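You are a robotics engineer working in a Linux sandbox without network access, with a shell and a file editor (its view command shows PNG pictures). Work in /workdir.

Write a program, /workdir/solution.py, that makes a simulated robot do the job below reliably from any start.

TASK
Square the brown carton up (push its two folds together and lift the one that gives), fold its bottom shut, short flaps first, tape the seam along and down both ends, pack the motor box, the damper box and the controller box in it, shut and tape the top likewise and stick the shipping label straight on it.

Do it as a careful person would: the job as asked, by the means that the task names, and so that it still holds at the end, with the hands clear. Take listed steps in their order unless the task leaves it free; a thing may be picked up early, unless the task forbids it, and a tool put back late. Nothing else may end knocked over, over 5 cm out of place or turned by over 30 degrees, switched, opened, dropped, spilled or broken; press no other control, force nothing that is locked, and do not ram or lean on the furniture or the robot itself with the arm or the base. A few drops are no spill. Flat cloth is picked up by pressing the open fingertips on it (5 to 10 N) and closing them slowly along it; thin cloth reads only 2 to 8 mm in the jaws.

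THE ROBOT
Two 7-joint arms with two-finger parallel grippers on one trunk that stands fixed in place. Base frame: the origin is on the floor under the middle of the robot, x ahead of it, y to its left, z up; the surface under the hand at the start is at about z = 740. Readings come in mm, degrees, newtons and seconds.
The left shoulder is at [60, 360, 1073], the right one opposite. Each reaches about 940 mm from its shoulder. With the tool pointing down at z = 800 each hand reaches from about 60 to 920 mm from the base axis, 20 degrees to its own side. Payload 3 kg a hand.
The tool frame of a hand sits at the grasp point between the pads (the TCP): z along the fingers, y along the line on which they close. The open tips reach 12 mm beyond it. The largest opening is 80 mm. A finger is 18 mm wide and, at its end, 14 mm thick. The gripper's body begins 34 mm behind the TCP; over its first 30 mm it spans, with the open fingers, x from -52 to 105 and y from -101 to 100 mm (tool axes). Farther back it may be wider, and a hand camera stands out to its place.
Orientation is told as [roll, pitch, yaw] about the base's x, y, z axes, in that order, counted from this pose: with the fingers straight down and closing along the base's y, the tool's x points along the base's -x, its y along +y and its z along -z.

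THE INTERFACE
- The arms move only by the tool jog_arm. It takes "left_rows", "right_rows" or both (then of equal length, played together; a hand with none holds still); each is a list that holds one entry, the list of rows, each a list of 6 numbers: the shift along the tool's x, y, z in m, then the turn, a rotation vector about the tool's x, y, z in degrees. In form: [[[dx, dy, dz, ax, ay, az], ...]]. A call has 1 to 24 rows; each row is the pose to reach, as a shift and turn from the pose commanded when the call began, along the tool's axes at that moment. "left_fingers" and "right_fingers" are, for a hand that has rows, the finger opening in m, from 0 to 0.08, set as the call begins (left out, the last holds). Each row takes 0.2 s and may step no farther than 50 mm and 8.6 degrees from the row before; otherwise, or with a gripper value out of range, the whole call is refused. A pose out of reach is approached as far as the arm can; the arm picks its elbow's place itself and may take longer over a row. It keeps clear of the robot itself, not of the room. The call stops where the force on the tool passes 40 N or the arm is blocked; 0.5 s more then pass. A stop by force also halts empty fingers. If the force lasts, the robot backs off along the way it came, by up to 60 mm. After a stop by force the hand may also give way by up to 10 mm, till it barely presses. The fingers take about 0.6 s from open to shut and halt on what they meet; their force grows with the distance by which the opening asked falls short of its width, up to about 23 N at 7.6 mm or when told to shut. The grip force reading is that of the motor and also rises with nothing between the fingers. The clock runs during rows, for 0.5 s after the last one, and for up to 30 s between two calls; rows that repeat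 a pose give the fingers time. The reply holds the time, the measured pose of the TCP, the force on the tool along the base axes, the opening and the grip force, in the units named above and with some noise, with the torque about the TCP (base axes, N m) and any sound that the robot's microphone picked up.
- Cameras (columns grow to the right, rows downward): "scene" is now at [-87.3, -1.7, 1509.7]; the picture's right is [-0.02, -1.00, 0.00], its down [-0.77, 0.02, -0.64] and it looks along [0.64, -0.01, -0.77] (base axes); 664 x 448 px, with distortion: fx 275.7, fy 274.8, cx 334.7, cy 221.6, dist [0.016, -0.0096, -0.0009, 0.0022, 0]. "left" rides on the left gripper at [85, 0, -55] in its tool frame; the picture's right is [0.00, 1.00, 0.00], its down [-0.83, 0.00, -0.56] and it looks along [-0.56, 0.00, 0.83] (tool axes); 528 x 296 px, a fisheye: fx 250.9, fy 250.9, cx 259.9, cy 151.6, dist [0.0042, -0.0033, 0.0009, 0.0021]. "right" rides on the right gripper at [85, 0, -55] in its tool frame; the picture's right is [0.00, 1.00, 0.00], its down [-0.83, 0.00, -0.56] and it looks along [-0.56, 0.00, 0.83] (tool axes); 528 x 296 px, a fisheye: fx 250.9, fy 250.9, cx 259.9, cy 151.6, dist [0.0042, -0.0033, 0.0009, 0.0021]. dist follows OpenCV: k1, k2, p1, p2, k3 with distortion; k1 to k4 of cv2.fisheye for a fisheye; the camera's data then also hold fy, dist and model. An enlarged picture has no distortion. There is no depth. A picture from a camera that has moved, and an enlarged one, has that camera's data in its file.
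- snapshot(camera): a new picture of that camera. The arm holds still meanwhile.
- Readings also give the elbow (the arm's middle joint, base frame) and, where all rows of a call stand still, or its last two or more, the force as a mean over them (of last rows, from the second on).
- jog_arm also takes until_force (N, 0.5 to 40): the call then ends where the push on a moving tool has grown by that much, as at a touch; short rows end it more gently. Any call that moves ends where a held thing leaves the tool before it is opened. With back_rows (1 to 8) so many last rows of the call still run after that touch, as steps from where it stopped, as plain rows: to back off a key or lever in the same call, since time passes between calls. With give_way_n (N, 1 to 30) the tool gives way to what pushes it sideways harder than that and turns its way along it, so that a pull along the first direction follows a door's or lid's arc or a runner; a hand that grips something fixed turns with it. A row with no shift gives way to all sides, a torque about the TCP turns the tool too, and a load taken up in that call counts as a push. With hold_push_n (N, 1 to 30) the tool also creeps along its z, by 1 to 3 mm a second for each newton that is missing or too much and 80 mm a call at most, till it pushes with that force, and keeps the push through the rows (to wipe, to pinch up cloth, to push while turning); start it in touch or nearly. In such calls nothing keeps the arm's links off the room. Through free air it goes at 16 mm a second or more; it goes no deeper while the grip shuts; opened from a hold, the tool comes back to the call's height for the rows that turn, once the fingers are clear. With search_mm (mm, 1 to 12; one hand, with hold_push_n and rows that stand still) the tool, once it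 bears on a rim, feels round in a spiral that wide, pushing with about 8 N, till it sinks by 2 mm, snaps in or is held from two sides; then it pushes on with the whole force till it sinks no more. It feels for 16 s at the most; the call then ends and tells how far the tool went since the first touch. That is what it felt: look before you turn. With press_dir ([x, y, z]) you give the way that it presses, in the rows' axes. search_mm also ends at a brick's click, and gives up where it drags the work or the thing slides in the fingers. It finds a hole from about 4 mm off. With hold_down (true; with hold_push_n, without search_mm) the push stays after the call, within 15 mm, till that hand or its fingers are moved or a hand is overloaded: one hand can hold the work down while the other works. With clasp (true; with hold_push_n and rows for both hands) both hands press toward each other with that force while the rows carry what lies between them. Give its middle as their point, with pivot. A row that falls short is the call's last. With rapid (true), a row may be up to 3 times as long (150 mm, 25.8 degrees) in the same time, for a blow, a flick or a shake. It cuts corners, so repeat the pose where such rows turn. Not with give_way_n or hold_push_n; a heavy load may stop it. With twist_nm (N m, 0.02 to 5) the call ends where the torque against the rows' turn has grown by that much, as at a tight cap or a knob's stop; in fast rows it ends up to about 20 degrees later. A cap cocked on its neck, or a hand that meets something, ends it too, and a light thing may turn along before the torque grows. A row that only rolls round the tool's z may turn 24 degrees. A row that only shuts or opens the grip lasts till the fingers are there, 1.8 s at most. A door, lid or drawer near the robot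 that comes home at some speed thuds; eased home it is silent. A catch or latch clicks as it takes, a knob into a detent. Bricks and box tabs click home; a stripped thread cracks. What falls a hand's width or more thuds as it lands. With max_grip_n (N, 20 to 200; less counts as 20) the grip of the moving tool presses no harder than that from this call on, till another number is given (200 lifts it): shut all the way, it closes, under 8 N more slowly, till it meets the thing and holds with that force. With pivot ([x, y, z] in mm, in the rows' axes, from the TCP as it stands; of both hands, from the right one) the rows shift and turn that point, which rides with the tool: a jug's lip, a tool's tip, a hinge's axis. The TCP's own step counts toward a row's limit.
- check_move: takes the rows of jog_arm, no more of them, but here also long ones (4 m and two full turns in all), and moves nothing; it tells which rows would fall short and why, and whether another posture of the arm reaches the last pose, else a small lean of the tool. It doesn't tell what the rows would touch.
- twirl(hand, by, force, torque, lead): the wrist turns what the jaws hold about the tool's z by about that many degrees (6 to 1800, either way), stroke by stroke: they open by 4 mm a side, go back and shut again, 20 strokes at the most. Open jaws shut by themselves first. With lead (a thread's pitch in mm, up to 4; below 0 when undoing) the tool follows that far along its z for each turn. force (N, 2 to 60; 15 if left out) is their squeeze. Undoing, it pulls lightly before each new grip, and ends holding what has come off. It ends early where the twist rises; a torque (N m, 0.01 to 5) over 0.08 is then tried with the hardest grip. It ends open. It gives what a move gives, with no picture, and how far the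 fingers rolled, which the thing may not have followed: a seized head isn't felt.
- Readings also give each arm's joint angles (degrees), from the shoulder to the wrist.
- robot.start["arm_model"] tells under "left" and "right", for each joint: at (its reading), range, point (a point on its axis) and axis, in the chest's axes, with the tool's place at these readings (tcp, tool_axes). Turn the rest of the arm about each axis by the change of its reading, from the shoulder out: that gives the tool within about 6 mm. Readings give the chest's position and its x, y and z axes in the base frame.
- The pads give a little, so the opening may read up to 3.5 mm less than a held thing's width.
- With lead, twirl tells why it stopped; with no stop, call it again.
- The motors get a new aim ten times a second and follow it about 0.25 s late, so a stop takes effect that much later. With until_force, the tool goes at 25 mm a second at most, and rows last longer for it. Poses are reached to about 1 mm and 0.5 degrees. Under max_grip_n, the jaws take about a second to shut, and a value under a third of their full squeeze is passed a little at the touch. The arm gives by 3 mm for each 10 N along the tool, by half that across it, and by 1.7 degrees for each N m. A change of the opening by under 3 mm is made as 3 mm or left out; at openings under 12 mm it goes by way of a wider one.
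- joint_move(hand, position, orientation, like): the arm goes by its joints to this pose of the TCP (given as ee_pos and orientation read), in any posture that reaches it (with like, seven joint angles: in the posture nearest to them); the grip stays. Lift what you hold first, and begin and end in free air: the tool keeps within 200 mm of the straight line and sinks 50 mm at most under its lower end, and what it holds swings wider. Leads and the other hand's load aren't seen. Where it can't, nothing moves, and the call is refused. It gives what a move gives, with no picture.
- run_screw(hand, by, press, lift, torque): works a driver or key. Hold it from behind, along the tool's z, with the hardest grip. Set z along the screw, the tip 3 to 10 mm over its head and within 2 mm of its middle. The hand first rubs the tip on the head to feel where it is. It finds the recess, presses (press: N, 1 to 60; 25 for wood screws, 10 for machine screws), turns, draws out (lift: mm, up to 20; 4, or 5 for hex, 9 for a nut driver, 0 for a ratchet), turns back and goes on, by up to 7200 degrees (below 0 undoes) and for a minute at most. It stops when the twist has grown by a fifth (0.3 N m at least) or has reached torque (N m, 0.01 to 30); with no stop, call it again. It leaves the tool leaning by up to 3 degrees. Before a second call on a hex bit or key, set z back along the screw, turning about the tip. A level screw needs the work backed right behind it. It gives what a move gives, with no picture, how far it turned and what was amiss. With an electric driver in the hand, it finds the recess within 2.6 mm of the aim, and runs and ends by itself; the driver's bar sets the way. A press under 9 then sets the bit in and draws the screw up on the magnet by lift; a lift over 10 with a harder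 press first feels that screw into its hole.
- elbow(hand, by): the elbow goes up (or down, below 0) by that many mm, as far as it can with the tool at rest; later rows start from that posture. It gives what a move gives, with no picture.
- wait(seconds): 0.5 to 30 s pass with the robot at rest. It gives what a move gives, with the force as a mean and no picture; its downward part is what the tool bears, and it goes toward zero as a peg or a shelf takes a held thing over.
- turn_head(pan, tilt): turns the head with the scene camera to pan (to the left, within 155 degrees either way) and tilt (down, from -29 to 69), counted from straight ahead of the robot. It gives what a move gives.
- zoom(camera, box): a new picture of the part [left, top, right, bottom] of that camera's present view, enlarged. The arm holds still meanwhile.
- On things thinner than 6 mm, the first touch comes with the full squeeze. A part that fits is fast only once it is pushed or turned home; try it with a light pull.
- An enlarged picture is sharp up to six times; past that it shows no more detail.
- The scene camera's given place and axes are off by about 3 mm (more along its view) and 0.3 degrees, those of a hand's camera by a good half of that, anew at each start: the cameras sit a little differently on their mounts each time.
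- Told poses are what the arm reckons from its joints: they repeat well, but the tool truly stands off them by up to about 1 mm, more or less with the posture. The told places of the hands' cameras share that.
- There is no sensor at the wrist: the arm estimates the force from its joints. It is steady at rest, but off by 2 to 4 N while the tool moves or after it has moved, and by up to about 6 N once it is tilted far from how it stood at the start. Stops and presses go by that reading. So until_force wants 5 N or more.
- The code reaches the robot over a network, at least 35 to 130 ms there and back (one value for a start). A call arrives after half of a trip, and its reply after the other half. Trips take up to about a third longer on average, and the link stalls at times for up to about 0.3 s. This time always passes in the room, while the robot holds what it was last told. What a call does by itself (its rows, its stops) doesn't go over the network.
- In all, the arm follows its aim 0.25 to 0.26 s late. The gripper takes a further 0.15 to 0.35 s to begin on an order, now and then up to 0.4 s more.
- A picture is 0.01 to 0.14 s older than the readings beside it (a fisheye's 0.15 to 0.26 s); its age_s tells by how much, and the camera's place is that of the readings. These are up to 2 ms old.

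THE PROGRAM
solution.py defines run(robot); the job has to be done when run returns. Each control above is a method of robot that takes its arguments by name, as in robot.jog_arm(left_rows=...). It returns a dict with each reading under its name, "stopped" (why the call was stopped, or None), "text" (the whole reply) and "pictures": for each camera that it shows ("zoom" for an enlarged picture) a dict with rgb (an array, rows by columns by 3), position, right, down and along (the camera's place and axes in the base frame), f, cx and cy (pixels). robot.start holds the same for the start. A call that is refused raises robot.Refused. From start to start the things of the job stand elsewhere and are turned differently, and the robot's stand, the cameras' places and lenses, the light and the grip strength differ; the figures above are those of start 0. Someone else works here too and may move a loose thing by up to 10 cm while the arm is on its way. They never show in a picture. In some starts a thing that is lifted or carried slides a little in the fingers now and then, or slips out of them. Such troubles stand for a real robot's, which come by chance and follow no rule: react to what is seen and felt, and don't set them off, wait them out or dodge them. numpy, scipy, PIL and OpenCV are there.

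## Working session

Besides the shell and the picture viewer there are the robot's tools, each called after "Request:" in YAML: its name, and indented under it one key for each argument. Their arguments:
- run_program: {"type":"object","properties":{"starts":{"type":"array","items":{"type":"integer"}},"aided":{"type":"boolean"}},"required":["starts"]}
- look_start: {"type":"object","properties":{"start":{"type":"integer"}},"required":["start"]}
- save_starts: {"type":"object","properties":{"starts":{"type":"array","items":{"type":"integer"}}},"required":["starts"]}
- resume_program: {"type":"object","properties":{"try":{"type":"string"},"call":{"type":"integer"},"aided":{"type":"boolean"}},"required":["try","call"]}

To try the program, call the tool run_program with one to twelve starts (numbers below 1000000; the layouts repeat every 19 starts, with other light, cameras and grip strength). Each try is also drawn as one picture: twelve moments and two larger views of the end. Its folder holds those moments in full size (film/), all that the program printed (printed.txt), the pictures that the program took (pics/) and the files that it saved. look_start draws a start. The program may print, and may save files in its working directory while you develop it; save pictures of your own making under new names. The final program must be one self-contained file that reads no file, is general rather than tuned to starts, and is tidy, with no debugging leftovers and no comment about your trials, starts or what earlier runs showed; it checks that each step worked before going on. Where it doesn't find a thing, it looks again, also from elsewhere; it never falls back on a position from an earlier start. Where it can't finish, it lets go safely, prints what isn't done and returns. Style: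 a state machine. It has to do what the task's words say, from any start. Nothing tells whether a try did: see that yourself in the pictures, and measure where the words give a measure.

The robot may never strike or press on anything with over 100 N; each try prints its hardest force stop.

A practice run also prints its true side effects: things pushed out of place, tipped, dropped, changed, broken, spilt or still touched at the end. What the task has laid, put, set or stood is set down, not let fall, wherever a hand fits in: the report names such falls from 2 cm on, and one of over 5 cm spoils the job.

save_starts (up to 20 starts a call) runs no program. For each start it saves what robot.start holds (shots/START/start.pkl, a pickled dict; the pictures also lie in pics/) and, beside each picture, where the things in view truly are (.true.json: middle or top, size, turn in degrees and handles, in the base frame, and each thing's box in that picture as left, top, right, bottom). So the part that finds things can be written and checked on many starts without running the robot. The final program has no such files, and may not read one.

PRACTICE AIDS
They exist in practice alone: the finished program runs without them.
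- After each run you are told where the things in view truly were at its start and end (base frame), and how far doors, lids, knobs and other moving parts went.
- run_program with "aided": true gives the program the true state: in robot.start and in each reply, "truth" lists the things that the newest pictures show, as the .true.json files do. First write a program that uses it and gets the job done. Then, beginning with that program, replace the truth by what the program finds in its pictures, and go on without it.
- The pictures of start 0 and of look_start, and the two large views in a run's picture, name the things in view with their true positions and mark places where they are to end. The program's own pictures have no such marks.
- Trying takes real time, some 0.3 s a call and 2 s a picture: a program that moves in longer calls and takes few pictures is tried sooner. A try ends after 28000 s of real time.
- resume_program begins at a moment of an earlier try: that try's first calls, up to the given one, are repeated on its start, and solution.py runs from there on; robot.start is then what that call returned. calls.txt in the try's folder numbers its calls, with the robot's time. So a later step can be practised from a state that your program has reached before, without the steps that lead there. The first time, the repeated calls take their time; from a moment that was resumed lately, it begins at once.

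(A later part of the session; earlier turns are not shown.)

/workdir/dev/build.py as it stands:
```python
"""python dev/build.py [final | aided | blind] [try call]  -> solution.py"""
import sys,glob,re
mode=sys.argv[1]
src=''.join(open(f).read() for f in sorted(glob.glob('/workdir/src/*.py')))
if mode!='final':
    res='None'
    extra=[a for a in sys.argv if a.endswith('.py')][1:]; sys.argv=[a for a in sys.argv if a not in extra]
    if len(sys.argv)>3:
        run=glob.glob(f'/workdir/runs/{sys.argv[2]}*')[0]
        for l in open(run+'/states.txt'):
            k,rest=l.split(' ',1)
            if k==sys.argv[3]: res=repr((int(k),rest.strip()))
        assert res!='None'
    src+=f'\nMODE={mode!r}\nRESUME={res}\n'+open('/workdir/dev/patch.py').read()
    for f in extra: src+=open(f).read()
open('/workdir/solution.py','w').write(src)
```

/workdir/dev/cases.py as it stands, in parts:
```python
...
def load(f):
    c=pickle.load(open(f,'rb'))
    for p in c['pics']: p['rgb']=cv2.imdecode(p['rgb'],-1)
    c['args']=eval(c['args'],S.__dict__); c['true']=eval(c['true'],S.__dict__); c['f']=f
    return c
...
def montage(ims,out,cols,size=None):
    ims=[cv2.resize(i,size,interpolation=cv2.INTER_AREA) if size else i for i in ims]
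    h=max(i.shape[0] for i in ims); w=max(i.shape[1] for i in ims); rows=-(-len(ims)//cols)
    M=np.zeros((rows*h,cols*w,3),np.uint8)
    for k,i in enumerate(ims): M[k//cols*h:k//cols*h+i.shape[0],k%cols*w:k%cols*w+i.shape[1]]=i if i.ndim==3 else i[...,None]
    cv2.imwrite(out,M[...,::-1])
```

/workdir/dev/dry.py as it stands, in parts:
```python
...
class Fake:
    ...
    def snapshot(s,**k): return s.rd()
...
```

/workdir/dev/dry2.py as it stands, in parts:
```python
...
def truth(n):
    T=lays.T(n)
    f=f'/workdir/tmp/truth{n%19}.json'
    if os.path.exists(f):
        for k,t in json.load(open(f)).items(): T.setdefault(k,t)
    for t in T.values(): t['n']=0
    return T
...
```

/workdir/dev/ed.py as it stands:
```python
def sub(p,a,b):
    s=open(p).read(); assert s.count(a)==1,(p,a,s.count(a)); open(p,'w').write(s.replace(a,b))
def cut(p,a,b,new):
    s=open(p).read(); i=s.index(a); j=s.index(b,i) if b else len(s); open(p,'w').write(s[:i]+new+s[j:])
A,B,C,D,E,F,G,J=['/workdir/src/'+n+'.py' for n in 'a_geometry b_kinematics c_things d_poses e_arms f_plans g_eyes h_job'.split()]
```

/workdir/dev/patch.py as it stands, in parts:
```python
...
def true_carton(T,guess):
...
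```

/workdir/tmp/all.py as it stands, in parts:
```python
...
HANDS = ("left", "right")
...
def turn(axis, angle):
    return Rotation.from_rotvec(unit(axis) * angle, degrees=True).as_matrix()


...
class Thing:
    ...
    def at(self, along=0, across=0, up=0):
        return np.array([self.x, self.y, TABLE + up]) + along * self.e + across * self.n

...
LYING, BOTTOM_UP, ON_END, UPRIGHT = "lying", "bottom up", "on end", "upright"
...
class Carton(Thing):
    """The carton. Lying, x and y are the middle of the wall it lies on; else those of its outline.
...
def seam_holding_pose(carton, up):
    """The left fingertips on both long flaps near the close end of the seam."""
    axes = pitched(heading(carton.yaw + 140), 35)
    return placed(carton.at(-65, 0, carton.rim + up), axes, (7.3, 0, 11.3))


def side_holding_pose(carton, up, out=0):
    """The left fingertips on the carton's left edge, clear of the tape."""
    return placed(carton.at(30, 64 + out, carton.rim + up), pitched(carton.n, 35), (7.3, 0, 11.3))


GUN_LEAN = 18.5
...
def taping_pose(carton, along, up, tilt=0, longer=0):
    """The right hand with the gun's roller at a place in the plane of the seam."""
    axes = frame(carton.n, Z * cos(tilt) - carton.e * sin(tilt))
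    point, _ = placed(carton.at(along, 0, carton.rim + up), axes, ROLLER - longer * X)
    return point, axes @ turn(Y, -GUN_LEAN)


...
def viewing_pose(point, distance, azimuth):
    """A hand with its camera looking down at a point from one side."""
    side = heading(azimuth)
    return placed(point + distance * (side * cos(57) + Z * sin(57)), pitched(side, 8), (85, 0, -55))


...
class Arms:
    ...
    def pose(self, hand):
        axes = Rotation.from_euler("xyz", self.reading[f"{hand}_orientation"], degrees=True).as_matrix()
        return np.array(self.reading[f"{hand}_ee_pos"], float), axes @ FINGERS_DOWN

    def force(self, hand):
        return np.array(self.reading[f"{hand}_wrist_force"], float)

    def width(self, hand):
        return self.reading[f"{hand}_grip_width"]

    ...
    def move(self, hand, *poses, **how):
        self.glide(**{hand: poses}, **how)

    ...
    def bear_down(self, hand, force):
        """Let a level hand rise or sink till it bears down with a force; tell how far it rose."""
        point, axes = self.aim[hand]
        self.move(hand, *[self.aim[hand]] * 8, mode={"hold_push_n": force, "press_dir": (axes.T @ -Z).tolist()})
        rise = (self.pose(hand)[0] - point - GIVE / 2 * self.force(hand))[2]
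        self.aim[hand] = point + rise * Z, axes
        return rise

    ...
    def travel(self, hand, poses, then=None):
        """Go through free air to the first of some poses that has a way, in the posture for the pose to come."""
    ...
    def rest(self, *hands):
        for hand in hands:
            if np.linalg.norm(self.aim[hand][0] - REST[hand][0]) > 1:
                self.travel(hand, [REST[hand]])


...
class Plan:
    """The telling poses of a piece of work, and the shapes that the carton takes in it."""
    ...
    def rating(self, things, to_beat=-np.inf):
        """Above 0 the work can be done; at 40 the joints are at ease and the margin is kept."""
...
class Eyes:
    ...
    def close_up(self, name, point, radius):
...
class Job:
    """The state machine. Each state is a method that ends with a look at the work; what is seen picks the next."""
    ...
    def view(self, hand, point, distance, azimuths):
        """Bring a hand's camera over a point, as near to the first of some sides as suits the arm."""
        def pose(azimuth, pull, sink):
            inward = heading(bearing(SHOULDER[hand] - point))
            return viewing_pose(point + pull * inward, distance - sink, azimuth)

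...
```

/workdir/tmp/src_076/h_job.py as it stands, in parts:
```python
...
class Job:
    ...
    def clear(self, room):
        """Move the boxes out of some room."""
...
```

```bash
cd /workdir && cat src/f_plans.py; sed -n 1,40p src/a_geometry.py
```

```text
# ---------------------------------------------------------------- choosing places

@dataclass
class Plan:
    """The telling poses of a piece of work, and the shapes that the carton takes in it."""
    moves: list
    shapes: list = field(default_factory=list)
    opening: float = 80
    margin: float = 25

    def points(self):
        return np.vstack([hand_points(pose, self.opening) for _, pose in self.moves]
                         + [shape.points() for shape in self.shapes])

    def rating(self, things, to_beat=-np.inf):
        """Above 0 the work can be done; at 40 the joints are at ease and the margin is kept."""
        rating = 40 * min(1, clearance(self.points(), things) / self.margin)
        for hand, pose in self.moves:
            if rating <= to_beat:
                break
            joints, marks = postures(hand, pose)
            if not len(marks):
                return -100
            wrist_room = clearance(wrist_points(hand, pose, joints[marks.argmax()]), things) - WRIST_RADIUS
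            rating = min(rating, marks.max(), wrist_room)
        return rating


def choose(options, plan_of, things, cost=lambda option: 0):
    """The option whose rating less its cost is highest, and that rating."""
    best, best_rating, best_score = None, -np.inf, -np.inf
    for option in sorted(options, key=cost):
        if 40 - cost(option) <= best_score:
            break
        rating = plan_of(option).rating(things, best_score + cost(option))
        if rating - cost(option) > best_score:
            best, best_rating, best_score = option, rating, rating - cost(option)
    return best, best_rating


def squaring_plan(carton):
    square = replace(carton, shear=85)
    moves = ([("right", raising_pose(carton, shear, push)) for shear, push in ((2, -14), (45, 0), (135, 0))]
             + [("left", backing_pose(carton, shear, 10)) for shear in (2, 90)]
             + [("left", lifting_pose(square, back)) for back in (0, 50)])
    return Plan(moves, [replace(carton, shear=shear) for shear in (2, 90, 115, 138)])


def folding_plan(site):
    cartons = replace(site, stance=BOTTOM_UP), replace(site, stance=UPRIGHT)
    moves = [(hand, short_flap_pose(carton, hand, *key))
             for carton in cartons for hand in HANDS for key in ((0, 100, 15, 20), (100, 52, 25))]
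    return Plan(moves + [("left", pinching_pose(carton, 50)) for carton in cartons], list(cartons))


def rolled_site(site, stance):
    return replace(site, stance=stance, yaw=min(site.yaw, 8))


def packing_carton(site):
    return replace(rolled_site(site, UPRIGHT), left=-40, right=-40)


def working_plan(site):
    """Taping, turning over and packing, which all happen at one place."""
    first, second = replace(site, stance=BOTTOM_UP), replace(site, stance=UPRIGHT)
    on_end, opened = rolled_site(site, ON_END), replace(rolled_site(site, UPRIGHT), left=-80, right=-80)
    moves = []
    for carton in (second, first):
        moves += [("right", taping_pose(carton, *key)) for key in
                  ((-160, -40, 45), (-120, 8, 50), (150, 35), (135, -50))]
        moves += [("left", pose) for pose in
                  (seam_holding_pose(carton, 0), side_holding_pose(carton, 0), pinching_pose(carton, 50))]
    for hand in HANDS:
        moves += [(hand, clasping_pose(carton, hand, roll, *key)) for key in ((0, 10), (20, 50))
                  for carton, roll in ((first, 0), (rolled_site(site, BOTTOM_UP), 90), (on_end, 0), (on_end, 90))]
        moves += [(hand, long_flap_pose(first, hand, 86)), (hand, long_flap_pose(opened, hand, -62)),
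                  (hand, spreading_pose(opened, hand, 80, 55))]
    moves += [("left", pinching_pose(replace(first, yaw=-45), 50))]
    return Plan(moves, [opened, on_end] + [replace(first, yaw=yaw) for yaw in (site.yaw, -10, -35, -60)])


def choose_sites(carton, bench, things):
    """Where to square the carton, where to tape it, and how to turn it for its short flaps."""
    options = [Carton(x, y, yaw, BOTTOM_UP) for x in np.arange(bench.front + 145, 680, 20)
               for y in range(-280, -60, 20) for yaw in range(10, 36, 5)]
    taping, taping_rating = choose(options, working_plan, things, lambda site: 0.02 * (site.y + 280))
    folding, folding_rating = choose([replace(taping, yaw=yaw) for yaw in (-35, -45, -55, -65, -75)],
                                     folding_plan, things, lambda site: -0.1 * site.yaw)
    options = [replace(carton, x=x, y=y, yaw=yaw) for x in np.arange(bench.front + 100, 680, 20)
               for y in range(-320, 20, 20) for yaw in (-105, -95, -85, -75)]
    squaring, squaring_rating = choose(
        options + [carton], squaring_plan, things,
        lambda site: 0.02 * (site.y + 320) + 0.02 * site.offset(carton) + 0.2 * abs(site.yaw - carton.yaw)
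        + 8 * (site is not carton))
    if min(taping_rating, folding_rating, squaring_rating) < -5:
        raise Trouble("there is no room to work on the table")
    return squaring, folding, taping


def choose_pressing(hand, way, things, spots):
    """Where on the flat carton a hand best presses to slide it, and how it is turned; and a rating."""
    def plan(option):
        return Plan([(hand, pressing_pose(carton, *option)) for carton in way], opening=0, margin=20)

    return choose(list(product(spots, range(0, 360, 30))), plan, things, lambda option: 5 * spots.index(option[0]))


def choose_tipping(carton, site, things):
    def plan(option):
        return Plan([("left", pose) for pose in tipping_way(carton, *option, site)[1:5]], opening=0, margin=40)

    options = product(product((0, -40, -80), (0, 30, 60)), (0, 20, 40))
    option, _ = choose(options, plan, things, lambda option: 0.1 * np.hypot(*option[0]) + 0.1 * option[1])
    return tipping_way(carton, *option, site)


def taking_plan(hand, box, hold):
    poses = [shifted(box_grip(box, *hold), lift * Z) for lift in (0, 45, 90)]
    return Plan([(hand, pose) for pose in poses], opening=jaw_opening(box), margin=12)


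def choose_taking(hand, box, things):
    """A hand's best hold on a box, by its middle if that will do: the box turned to suit, the hold and a rating."""
    options = [(turned, hold) for turned in box.quarter_turns() if turned.width < 72
               for hold in [(0, 0, 10), (0, turned.length / 2 - 14, 7)]
               + [(lean, 14 - turned.length / 2, 7) for lean in (0, 25, 45)]]
    (turned, hold), rating = choose(
        options, lambda option: taking_plan(hand, *option), things,
        lambda option: 0.1 * option[1][0] + 8 * bool(option[1][1]) + 12 * (option[0].width > option[0].length))
    return turned, hold, rating


def carrying_way(hand, box, spot, hold, things):
    """A hand's way with a box from over one place to over another, high enough for what lies between."""
    grip = box_grip(box, *hold)
    for lift in (70, 110, 200, 280):
        start, end = shifted(grip, lift * Z), shifted(box_grip(spot, *hold), lift * Z)
        way = [start] + swinging(hand, start, end, grip)
        hands = [hand_points(between(a, b, share)) for a, b in zip(way, way[1:]) for share in (0, 0.5)]
        boxes = [box.toward(spot, share).points() + lift * Z for share in np.linspace(0, 1, 13)]
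        if clearance(np.vstack(hands + boxes), things) > 10:
            break
    return way


def bump(pose, opening, things):
    """A post at the place where a hand that was stopped most likely met something."""
    x, y, z = min(hand_points(pose, opening), key=lambda point: clearance(point[None], things))
    return Block(x, y, 0, 10, 10, z - TABLE + 10)


def jaw_opening(box):
    return min(80, box.width + 22)


def packing_grip(name, box, carton, things):
    """The right hand's best hold on a box that is to be packed: the box turned to suit, and a rating."""
    def plan(turned):
        pose = box_grip(turned, *BERTHS[name].hold)
        poses = [pose, shifted(pose, 95 * Z)] + packing_way(name, turned, carton)[:4]
        return Plan([("right", pose) for pose in poses], opening=jaw_opening(box), margin=12)

    return choose(box.lengthwise(), plan, things + [carton])


def choose_raking(box, bench, things, least):
    """The shortest push after which the jaws get at a box: the hand, its hold, the box before and after; or None."""
    def jaw_room(goal):
        grips = [box_grip(turned) for turned in replace(box, x=goal.x, y=goal.y).lengthwise()]
        return max(clearance(hand_points(grip, jaw_opening(box)), things) for grip in grips)

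    room = min(0, clearance(box.points(), things))
    pushes = [(start, start.moved(way * start.e)) for way in range(30, 160, 15) for start in box.quarter_turns()]
    pushes = [(start, goal) for start, goal in pushes if bench.holds(goal) and all(
        clearance(start.toward(goal, share).points(), things) > room + 8 * share for share in (0.3, 0.6, 1))]
    holds = [(lean, aside, 0) for lean in (0, 15, 30, 42) for aside in (0, 10, -10)]
    holds += [(0, 0, twist) for twist in (45, 90, 135, 180, -45, -90, -135)]
    for start, goal in sorted(pushes, key=lambda push: -min(12, jaw_room(push[1]))):
        def plan(option):
            hand, hold = option
            poses = [raking_pose(start, *hold, 4, back) for back in (60, 30, 0)]
            poses += [raking_pose(start.toward(goal, share), *hold) for share in (0.5, 1)]
            return Plan([(hand, pose) for pose in poses], opening=0, margin=10)

        option, rating = choose(product(HANDS, holds), plan, things,
                                lambda option: np.abs(option[1]) @ (0.1, 0.4, 0) + 6 * bool(option[1][2]))
        if rating > least:
            return *option, start, goal
    return None


def choose_pinch(label, things):
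    def plan(pinch):
        keys = (40, 3), (90, 20), (48, 150)
        return Plan([("right", peeling_pose(label, pinch, *key)) for key in keys], opening=36, margin=15)

    options = [Pinch(pitch, *way) for pitch in (45, 52, 60) for way in ((1, 0), (-1, 0), (-1, 30))]
    return choose(options, plan, things, lambda pinch: 0.8 * (pinch.pitch - 45) + 0.5 * pinch.slew)[0]
"""Square up, shut, tape, pack and label a carton with two arms.

Lengths are in mm and angles in degrees, in the base frame. A pose is a pair (position, rotation
matrix) of a hand's tool frame.
"""
import re
from collections import Counter
from dataclasses import dataclass, field, replace
from itertools import product

import cv2
import numpy as np
from scipy.ndimage import binary_fill_holes
from scipy.spatial.transform import Rotation

X, Y, Z = np.eye(3)
HANDS = ("left", "right")
SIDE = {"left": 1, "right": -1}
OTHER = {"left": "right", "right": "left"}
TABLE = 740.0


class Trouble(Exception):
    """A step did not go as it should."""


# ---------------------------------------------------------------- geometry

def sin(angle):
    return np.sin(np.radians(angle))


def cos(angle):
    return np.cos(np.radians(angle))


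def wrap(angle, period=360):
    return (angle + period / 2) % period - period / 2
```

```bash
cd /workdir && ls runs | awk -F_ '{print $1}' | uniq -c | tail -16 | tr '\n' ' '; echo; for r in runs/07[5-9]_* runs/08*; do echo -n "$(basename $r): "; grep -h "see_tape" $r/moves.txt | awk '{printf "%s ",substr($2,1,1)}'; echo -n " | "; grep -h "lay_tape.*snap" $r/moves.txt | awk '{printf "%s ",$(NF)=="rip"?"EARLY":"s"}'; echo; done | paste - - | column -t -s$'\t' | cut -c1-150
```

```text
      1 071       1 072       1 073       1 074       1 075       6 076       1 077       1 078       1 079       1 080       6 081      12 082      12 083       1 084       1 085      12 086 bash: column: command not found
```

```bash
cd /workdir && for r in runs/076* runs/08*; do echo -n "$(basename $r): "; grep -h "see_tape" $r/moves.txt | awk '{printf "%s",substr($2,1,1)}'; echo -n " | "; grep -h "lay_tape.*snap" $r/moves.txt | awk '{printf "%s ",$(NF)=="rip"?"EARLY":"s"}'; echo; done | paste - - - | cut -c1-200; grep -n "" dev/ed.py | head -20
```

```text
076_start38:  | 	076_start39:  | 	076_start41:  | 
076_start44:  | 	076_start46:  | 	076_start50:  | 
080_start13:  | 	081_start38: ( | 	081_start39: (( | 
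081_start41:  | 	081_start44: (( | 	081_start46: (( | 
081_start50: (((( | 	082_start40: T | s 	082_start42: TT | s s 
082_start45:  | 	082_start47: TFFT | s s EARLY s 	082_start48: T | s 
082_start49: T | s 	082_start51:  | 	082_start52: FFTT | s s EARLY s 
082_start53:  | s s 	082_start54: TT | s s s 	082_start55: FFT | EARLY s s 
082_start56: FFFFFFF | EARLY 	083_start57: TT | s s 	083_start58: TT | s EARLY s 
083_start59: T | s 	083_start62: FFFFFFF | EARLY 	083_start64: TT | s s 
083_start67: TT | s s 	083_start68: T | s 	083_start69: T | s 
083_start70: TT | s EARLY s 	083_start72: TT | s EARLY s 	083_start74:  | 
083_start75: TT | s EARLY s 	084_start74:  | 	085_start68:  | 
086_start58: T | s 	086_start59: TT | s EARLY s 	086_start62: FFFFFFF | EARLY EARLY EARLY 
086_start64: TT | s s 	086_start65: T | s 	086_start66: T | s 
086_start68: TT | s EARLY s 	086_start69: FFFFFF | 	086_start70: TT | s EARLY s 
086_start71: TT | s EARLY s 	086_start74: FFFFFFF | EARLY EARLY EARLY EARLY 	086_start75: TT | s EARLY s 
1:def sub(p,a,b):
2:    s=open(p).read(); assert s.count(a)==1,(p,a,s.count(a)); open(p,'w').write(s.replace(a,b))
3:def cut(p,a,b,new):
4:    s=open(p).read(); i=s.index(a); j=s.index(b,i) if b else len(s); open(p,'w').write(s[:i]+new+s[j:])
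5:A,B,C,D,E,F,G,J=['/workdir/src/'+n+'.py' for n in 'a_geometry b_kinematics c_things d_poses e_arms f_plans g_eyes h_job'.split()]
```

```bash
cd /workdir && python - <<'E'
import sys; sys.path.insert(0,'dev'); import cases,glob
c=cases.load('runs/086_start62/case_165_see_tap.pkl')
import os
ps=sorted(os.listdir('runs/086_start62/pics'))
print([p for p in ps if p.endswith('png')][20:50])
import cv2
ims=[c['pics'][0]['rgb']]
for n in (177,179,183,191,195,199):
    f=[p for p in ps if p.endswith('png') and 'right' in p and abs(int(p[:3])-n-1)<=0]
    print(f)
cases.montage(ims,'tmp/m.png',1)
E
```

```text
['066_right.png', '068_left.png', '069_right.png', '072_left.png', '073_right.png', '075_left.png', '076_right.png', '080_zoom.png', '081_zoom.png', '086_left.png', '087_right.png', '089_left.png', '090_right.png', '092_left.png', '093_right.png', '095_left.png', '096_right.png', '099_left.png', '100_right.png', '103_zoom.png', '104_zoom.png', '128_zoom.png', '129_zoom.png', '136_left.png', '140_left.png', '142_left.png', '149_zoom.png', '150_zoom.png', '164_zoom.png', '165_zoom.png']
[]
[]
[]
[]
[]
[]
```

View /workdir/tmp/m.png

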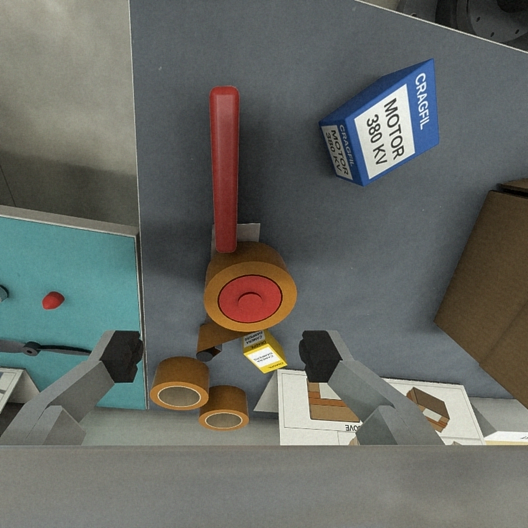

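```bash
cd /workdir && cut -c1-4 runs/086_start62/states.txt | tr '\n' ' '; cat > dev/x_tape.py <<'E'

def lay_tape(self):
    arms, carton, handle, longer = self.arms, self.carton, self.arms.width("right"), 0
    def roll(*keys, **how):
        arms.heard.clear()
        arms.move("right", *[taping_pose(carton, *key, longer=longer) for key in keys], **how)
        r=dict(arms.heard); self.robot.snapshot(camera='right'); p,R=arms.pose('right'); R=R@turn(Y,GUN_LEAN); t=self.robot.truth['red tape gun']
        c=R.T@(np.array(t['centre'])-p); h=R.T@(np.array(t['handles'][0])-p); d=h-c
        T=true_carton(self.robot.truth,carton)
        print(keys[-1], r, 'F',(arms.force('right')@np.array([carton.e,carton.n,Z]).T).round(1), 'w',arms.width('right'),'g',arms.reading['right_grasp_force'],'tw',round(np.degrees(np.arctan2(d[1],d[0]))+11.4,1),'C',round((T.at()-carton.at())@carton.e,1), self.robot.truth['brown carton']['tilt'])
        return arms.heard['rip']
    roll((137, 0), (137, -48), step=20)
    for a in (128,124,120,116): roll((a,-48),step=4)
    for u in (-40,-32,-24,-16,-8,-4,0): roll((116,u),step=4)
    for k in ((116,4),(114,8),(110,10),(102,10)): roll(k,step=3)
    longer = arms.bear_down("right", 9) + 7; print('longer',longer,dict(arms.heard))
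    roll((55, 8), step=5)
    arms.move("left", seam_holding_pose(carton, 30), side_holding_pose(carton, 60, 56), side_holding_pose(carton, 20), grip=60)
    arms.move("left", side_holding_pose(carton, -5), step=4)
    t=70
    roll((0, 6.5, 24), (-70, 3.5, 50), (-112, 3.5, 50), step=6, swing=3)
    roll((-124, 6.5, 55), (-131, 0, 60), (-131, -8, t), step=3,swing=3)
    for a in (-126,-122,-118,-115): roll((a, -12, t), step=3)
    for u in (-20,-28,-36,-44,-50): roll((-115,u,t),step=4)
    roll((-150, -48, t), (-170, -20, 40), (-170, 60, 25), step=8)
    self.outcome = replace(carton, left=90, right=90, near=90, far=90)
Job.lay_tape=lay_tape
def peek(self):
    c=self.carton; self.arms.rest('right')
    for hand,az in(('left',c.yaw+30),('left',c.yaw+60)):
        try:
            self.arms.travel(hand,[viewing_pose(c.at(110,0,c.rim-20),d,az) for d in (330,280,240)]); self.eyes.close_up(hand,c.at(110,0,c.rim-20),110); print('peek',self.robot.n); break
        except Trouble as e: print(e)
_t=Job.tape
def tape(self):
    try: _t(self)
    except Trouble as e: print(e)
    peek(self); raise SystemExit
Job.tape=tape
E
python dev/build.py blind 086_start62 162 dev/x_tape.py
```

```text
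0 {' 10 { 25 { 44 { 65 { 86 { 106  124  137  150  162  223  228  292  297  361  366  
```

Request:
resume_program:
  try: "086_start62"
  call: 162
  aided: true

```text
start 62: the program ran to its end; ended at 464 s after 95 calls; force stops 0; side effects: none; picture: runs/087_start62/film.png
truly, at the start (base frame, mm): brown carton middle [605.0, -264.0, 742.0], turned -85.0 degrees; motor box middle [489.0, -48.0, 765.0], turned 121.0 degrees; brown carton inside top [561.0, -268.0, 818.0], turned -85.0 degrees; damper box middle [478.0, 47.0, 757.0], turned 40.0 degrees; controller box middle [583.0, 98.0, 755.0], turned 84.0 degrees; shipping label middle [697.0, -33.0, 815.0], turned -106.0 degrees; landing cloth middle [545.0, 239.0, 760.0], its own corners [[571.0, 339.0, 741.0], [606.0, 260.0, 756.0], [576.0, 188.0, 782.0], [428.0, 276.0, 741.0]], 23% lying open; brown carton back bottom flap middle [529.0, -421.0, 751.0], turned to 0.0 degrees (shut 90.0, open 0.0); brown carton front bottom flap middle [517.0, -272.0, 742.0], turned to 0.0 degrees (shut 90.0, open 0.0); brown carton left bottom flap middle [518.0, -236.0, 748.0], turned to 0.0 degrees (shut 90.0, open 0.0); label feeder middle [723.0, -40.0, 777.0], turned -106.0 degrees; brown carton back wall middle [618.0, -414.0, 751.0], turned to 178.0 degrees (shut 90.0, open 0.0); brown carton left wall middle [603.0, -229.0, 748.0], turned to 2.0 degrees (shut 90.0, open 0.0); brown carton back top flap middle [706.0, -406.0, 751.0], turned to 0.0 degrees (shut 90.0, open 0.0); brown carton front top flap middle [694.0, -257.0, 742.0], turned to 0.0 degrees (shut 90.0, open 0.0); brown carton left top flap middle [687.0, -222.0, 748.0], turned to 0.0 degrees (shut 90.0, open 0.0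)
truly, at the end (base frame, mm): brown carton middle [579.0, -354.0, 866.0], turned 27.0 degrees; motor box middle [460.0, -573.0, 765.0], turned 44.0 degrees; brown carton inside top [545.0, -285.0, 911.0], turned 27.0 degrees; damper box middle [774.0, -572.0, 757.0], turned -45.0 degrees; controller box middle [583.0, 98.0, 755.0], turned 84.0 degrees; shipping label middle [697.0, -33.0, 815.0], turned -106.0 degrees; brown carton left bottom flap middle [482.0, -318.0, 909.0], turned to 96.7 degrees (shut 90.0, open 0.0); brown carton front bottom flap middle [562.0, -320.0, 917.0], turned to 90.2 degrees (shut 90.0, open 0.0); brown carton left wall middle [448.0, -334.0, 866.0], turned to 87.4 degrees (shut 90.0, open 0.0); brown carton back bottom flap middle [533.0, -248.0, 917.0], turned to 90.3 degrees (shut 90.0, open 0.0); brown carton right bottom flap middle [613.0, -250.0, 913.0], turned to 90.0 degrees (shut 90.0, open 0.0); lens filter tin middle [495.0, 575.0, 761.0], turned -90.0 degrees; brown carton left top flap middle [448.0, -334.0, 782.0], turned to 0.0 degrees (shut 90.0, open 0.0); spare battery middle [495.0, 670.0, 762.0], turned -90.0 degrees; brown carton back wall middle [516.0, -214.0, 866.0], turned to 92.6 degrees (shut 90.0, open 0.0); spare motor middle [495.0, 480.0, 763.0], turned -90.0 degrees
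truly, parts that move: brown carton back bottom flap turns from 90 (shut) to 0 (open) degrees: 0 at the start, -1.9 to 90.3 on the way, 90.3 at the end; brown carton front bottom flap turns from 90 (shut) to 0 (open) degrees: 0 at the start, 0 to 90.3 on the way, 90.2 at the end; brown carton left bottom flap turns from 90 (shut) to 0 (open) degrees: 0 at the start, 0 to 164.6 on the way, 96.7 at the end; brown carton back wall turns from 90 (shut) to 0 (open) degrees: 178 at the start, 45 to 178 on the way, 92.6 at the end; brown carton left wall turns from 90 (shut) to 0 (open) degrees: 2 at the start, 2 to 135 on the way, 87.4 at the end; brown carton back top flap turns from 90 (shut) to 0 (open) degrees: 0 at the start, -0.1 to 3.7 on the way, 1.5 at the end; brown carton front top flap turns from 90 (shut) to 0 (open) degrees: 0 at the start, -2.1 to 2.3 on the way, 0.7 at the end; brown carton left top flap turns from 90 (shut) to 0 (open) degrees: 0 at the start, 0 to 0 on the way, 0 at the end
(137, -48) {} F [ 1.3 -0.1 -2.2] w 22.0 g 21.7 tw 0.5 C -2.6 90
(128, -48) {} F [ 1.9 -0.7 -3.2] w 22.0 g 22.2 tw 0.5 C -2.6 90
(124, -48) {} F [ 2.8 -1.2 -2. ] w 22.0 g 21.8 tw 1.1 C -2.6 90
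(120, -48) {} F [ 5.1 -1.6 -4.4] w 22.0 g 22.0 tw 0.9 C -2.6 90
(116, -48) {'rip': 1} F [ 6.7 -1.4 -3.4] w 22.0 g 21.6 tw -0.0 C -2.6 90
(116, -40) {} F [ 4.6 -1.6 -5. ] w 22.0 g 22.5 tw -0.7 C -2.6 90
(116, -32) {} F [ 5.3 -0.2 -3.1] w 22.0 g 21.9 tw -0.5 C -2.6 90
(116, -24) {} F [ 4.7 -0.7 -5.4] w 22.4 g 22.2 tw -0.4 C -2.6 90
(116, -16) {} F [ 5.7 -0.2 -3.6] w 22.4 g 22.1 tw -0.4 C -2.6 90
(116, -8) {} F [ 6.1 -0.3 -3.7] w 22.4 g 21.8 tw -0.7 C -2.6 90
(116, -4) {} F [ 5.  -1.5 -3.7] w 22.4 g 22.4 tw -0.5 C -2.6 90
(116, 0) {'rip': 1} F [ 4.  -0.9 -2.7] w 22.4 g 22.5 tw -0.6 C -2.6 90
(116, 4) {} F [ 2.3 -1.  -3.1] w 22.0 g 21.7 tw -0.4 C -2.6 90
(114, 8) {} F [ 3.5  0.  -2.9] w 22.0 g 22.1 tw -0.2 C -2.6 90
(110, 10) {'rip': 1} F [ 6.  -0.8  1.1] w 22.0 g 21.8 tw 0.5 C -2.6 90
(102, 10) {} F [ 4.2 -1.   4.9] w 22.0 g 21.6 tw 1.0 C -2.6 90
longer 7.765 {}
(55, 8) {'rip': 1} F [ 2.8 -0.1 -3. ] w 22.0 g 22.2 tw 1.1 C -2.6 90
(-112, 3.5, 50) {'rip': 7} F [ 3.8 -0.6  2. ] w 22.4 g 21.9 tw -0.6 C -2.7 90
(-131, -8, 70) {} F [ 2.5  0.5 -2.6] w 22.0 g 21.5 tw 1.1 C -2.7 90
(-126, -12, 70) {} F [ 0.9 -0.5 -2.1] w 22.0 g 21.8 tw 1.1 C -2.7 90
(-122, -12, 70) {} F [ 1.  -0.9 -1.8] w 22.0 g 21.5 tw 1.1 C -2.7 90
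(-118, -12, 70) {'rip': 1} F [-3.   0.3 -1.8] w 22.0 g 21.9 tw 1.1 C -2.7 90
(-115, -12, 70) {} F [-3.4  0.  -2.4] w 22.4 g 21.9 tw 2.2 C -2.0 90
(-115, -20, 70) {'rip': 1} F [-3.4  0.7 -1.4] w 22.4 g 21.8 tw 2.2 C -2.0 90
(-115, -28, 70) {} F [-2.6 -0.4 -1.4] w 22.4 g 22.2 tw 2.2 C -2.0 90
(-115, -36, 70) {'rip': 1} F [-2.5  0.1 -1.3] w 22.4 g 22.1 tw 2.2 C -2.0 90
(-115, -44, 70) {} F [-1.2 -1.  -0.3] w 22.4 g 21.7 tw 2.4 C -2.0 90
(-115, -50, 70) {} F [-1.6  0.  -1.7] w 22.4 g 22.3 tw 2.3 C -2.0 90
(-170, 60, 25) {'snap': 1} F [ 1.  -1.3 -1.8] w 22.4 g 21.6 tw 1.9 C -2.0 90
the left arm cannot reach there
the left arm cannot reach there
calls 257 real 141
```

```bash
cd /workdir && ls runs/086_start59/film; python - <<'E'
import sys; sys.path.insert(0,'dev'); import cases,glob,cv2,numpy as np
ims=[]
for s in (59,64,68,70,71,75):
    f=sorted(glob.glob(f'runs/086_start{s}/film/*'))
    for g in f[-2:]:
        ims.append(cv2.imread(g)[...,::-1])
print([i.shape for i in ims])
cases.montage(ims,'tmp/m.png',4,(480,360))
E
```

```text
00_0s.png
01_58s.png
02_103s.png
03_131s.png
04_165s.png
05_239s.png
06_300s.png
07_422s.png
08_527s.png
09_654s.png
10_896s.png
11_947s.png
[(400, 640, 3), (400, 640, 3), (400, 640, 3), (400, 640, 3), (400, 640, 3), (400, 640, 3), (400, 640, 3), (400, 640, 3), (400, 640, 3), (400, 640, 3), (400, 640, 3), (400, 640, 3)]
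```

View /workdir/tmp/m.png

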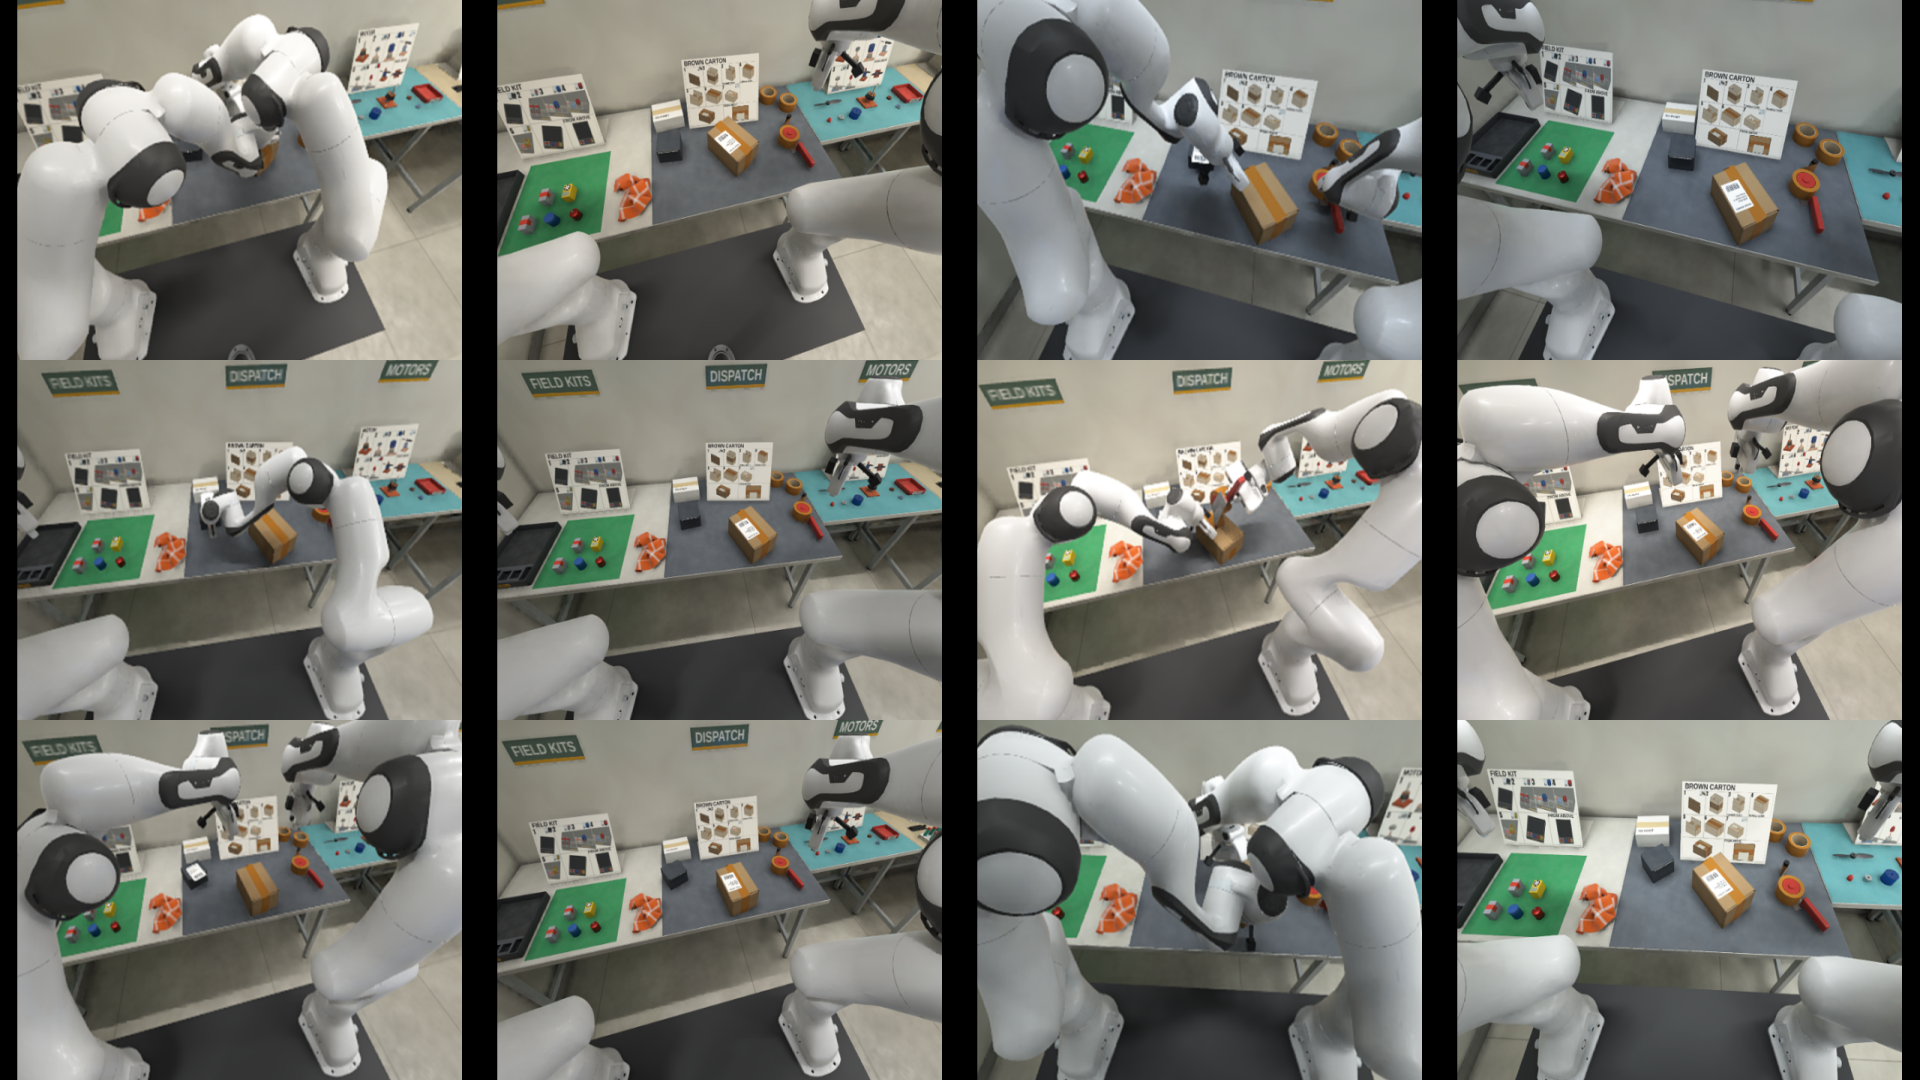

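```bash
cd /workdir && cat src/b_kinematics.py | sed -n 1,62p && python - <<'E'
import sys; sys.path.insert(0,'dev'); import cases
from all import *
for x,y,yaw in((476,-100,35),(628,-260,10),(550,-285,27),(660,-280,10)):
  for st in (BOTTOM_UP,UPRIGHT):
    c=Carton(x,y,yaw,st)
    for hand in HANDS:
        print(x,st[:3],hand,[ (da,round(Plan([(hand,viewing_pose(c.at(113,0,c.rim-20),260,yaw+da))]).rating([]))) for da in (-60,-45,-30,-15,0,15,30,45,60)])
E
```

```text
# ---------------------------------------------------------------- kinematics

SHOULDER = {"left": np.array([60.0, 360, 1073]), "right": np.array([60.0, -360, 1073])}
GOOD_RANGE = np.array([[-120, 120], [-99, 99], [-140, 140], [25, 174], [-164, 164], [-10, 179],
                       [-209, 119]])
UPPER_ARM, FOREARM, WRIST = np.array([[82.5, 0, 316], [-82.5, 0, 384], [-88, 0, 207]])
WRIST_RADIUS = 52


def about(axis, angles):
    return Rotation.from_rotvec(np.outer(angles, axis)).as_matrix()


def postures(hand, pose):
    """Joint angles that reach a pose, with a mark each: far from the limits, elbow up."""
    mirror = np.diag([1, -SIDE[hand], 1])
    q7 = np.radians(np.arange(-208, 119, 2.0))
    flange = mirror @ pose[1] @ mirror @ about(Z, -q7)
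    span = mirror @ (SHOULDER[hand] - pose[0]) + flange @ WRIST
    upper, fore = np.linalg.norm(UPPER_ARM), np.linalg.norm(FOREARM)
    bend = ((span ** 2).sum(1) - upper ** 2 - fore ** 2) / (2 * upper * fore)
    q4 = np.arccos(np.clip(bend, -1, 1)) + np.arccos(316 / upper) + np.arccos(384 / fore)
    in_forearm = -about(Y, -q4) @ UPPER_ARM - FOREARM
    in_flange = np.einsum("nji,nj->ni", flange, span)
    rise = in_forearm[:, 2] / np.hypot(in_flange[:, 0], in_flange[:, 2])
    reached = (np.abs(bend) < 1) & (np.abs(rise) < 1)
    joints, marks = [], []
    for branch in (1, -1):
        q6 = np.arctan2(-in_flange[:, 0], in_flange[:, 2]) + branch * np.arccos(np.clip(rise, -1, 1))
        tipped = np.einsum("nij,nj->ni", about(Y, q6), in_flange)
        q5 = np.arctan2(in_forearm[:, 1], in_forearm[:, 0]) - np.arctan2(tipped[:, 1], tipped[:, 0])
        arm = flange @ about(Y, -q6) @ about(Z, -q5) @ about(Y, -q4)
        line = span / np.linalg.norm(span, axis=1, keepdims=True)
        elbow = arm @ UPPER_ARM
        swivel = np.degrees(np.arctan2((elbow * np.cross(Z, line)).sum(1),
                                       elbow[:, 2] - (elbow * line).sum(1) * line[:, 2]))
        for sign in (1, -1):
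            q = np.degrees(np.column_stack([
                np.arctan2(sign * arm[:, 1, 2], sign * arm[:, 0, 2]),
                sign * np.arccos(np.clip(arm[:, 2, 2], -1, 1)),
                np.arctan2(sign * arm[:, 2, 1], -sign * arm[:, 2, 0]), q4, q5, q6, q7]))
            q[:, 4:6] = wrap(q[:, 4:6])
            margin = np.minimum(q - GOOD_RANGE[:, 0], GOOD_RANGE[:, 1] - q).min(1)
            mark = np.minimum(margin, 45) - 0.006 * (swivel - 10) ** 2 - 0.03 * np.abs(q[:, 2])
            joints.append(q[reached])
            marks.append(mark[reached])
    return np.vstack(joints), np.concatenate(marks)


def best_posture(hand, pose):
    joints, marks = postures(hand, pose)
    if not len(marks):
        raise Trouble(f"the {hand} arm cannot reach there")
    return joints[marks.argmax()]


def wrist_points(hand, pose, joints):
    """The axis of the wrist's housing, which stands out on the arm's inner side."""
    flange = pose[1] @ turn(Z, SIDE[hand] * joints[6])
    return pose[0] - (WRIST + SIDE[hand] * grid((0,), (0, 45, 90), (0,))) @ flange.T
476 bot left [(-60, 40), (-45, 40), (-30, 40), (-15, 40), (0, 40), (15, 40), (30, 40), (45, 40), (60, 40)]
476 bot right [(-60, 40), (-45, 40), (-30, 40), (-15, 40), (0, 39), (15, 26), (30, 14), (45, 1), (60, 0)]
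476 upr left [(-60, 40), (-45, 40), (-30, 40), (-15, 40), (0, 40), (15, 40), (30, 40), (45, 40), (60, 40)]
476 upr right [(-60, 40), (-45, 40), (-30, 40), (-15, 40), (0, 40), (15, 29), (30, 16), (45, 4), (60, 1)]
628 bot left [(-60, -100), (-45, -100), (-30, -100), (-15, -100), (0, -100), (15, -100), (30, -100), (45, -100), (60, -100)]
628 bot right [(-60, 40), (-45, 32), (-30, 24), (-15, 17), (0, 14), (15, 17), (30, 8), (45, -4), (60, -5)]
628 upr left [(-60, -100), (-45, -100), (-30, -100), (-15, -100), (0, -100), (15, -100), (30, -100), (45, -100), (60, -100)]
628 upr right [(-60, 40), (-45, 40), (-30, 36), (-15, 32), (0, 31), (15, 23), (30, 11), (45, -1), (60, -4)]
550 bot left [(-60, -100), (-45, -100), (-30, -100), (-15, -100), (0, -100), (15, -100), (30, -100), (45, -100), (60, -100)]
550 bot right [(-60, 40), (-45, 40), (-30, 40), (-15, 40), (0, 29), (15, 16), (30, 3), (45, -3), (60, 12)]
550 upr left [(-60, -100), (-45, -100), (-30, -100), (-15, -100), (0, -100), (15, -100), (30, -100), (45, -100), (60, 20)]
550 upr right [(-60, 40), (-45, 40), (-30, 40), (-15, 40), (0, 31), (15, 18), (30, 6), (45, -1), (60, 13)]
660 bot left [(-60, -100), (-45, -100), (-30, -100), (-15, -100), (0, -100), (15, -100), (30, -100), (45, -100), (60, -100)]
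660 bot right [(-60, 22), (-45, -100), (-30, -100), (-15, -100), (0, -100), (15, -100), (30, -100), (45, -100), (60, -4)]
660 upr left [(-60, -100), (-45, -100), (-30, -100), (-15, -100), (0, -100), (15, -100), (30, -100), (45, -100), (60, -100)]
660 upr right [(-60, 35), (-45, 25), (-30, 13), (-15, -100), (0, -100), (15, -100), (30, 5), (45, -9), (60, -3)]
```

```bash
cd /workdir && python - <<'E'
import sys; sys.path.insert(0,'dev'); from ed import *
cut('dev/x_tape.py','def peek','_t=Job','''def peek(self):
    c=self.carton; p=c.at(113,0,c.rim-20)
    self.view('right',p,260,[c.yaw-a for a in (20,30,45,60)]); self.eyes.close_up('right',p,110); print('peek',self.robot.n)
''')
E
python dev/build.py blind 086_start62 162 dev/x_tape.py
```

```text
(no output)
```

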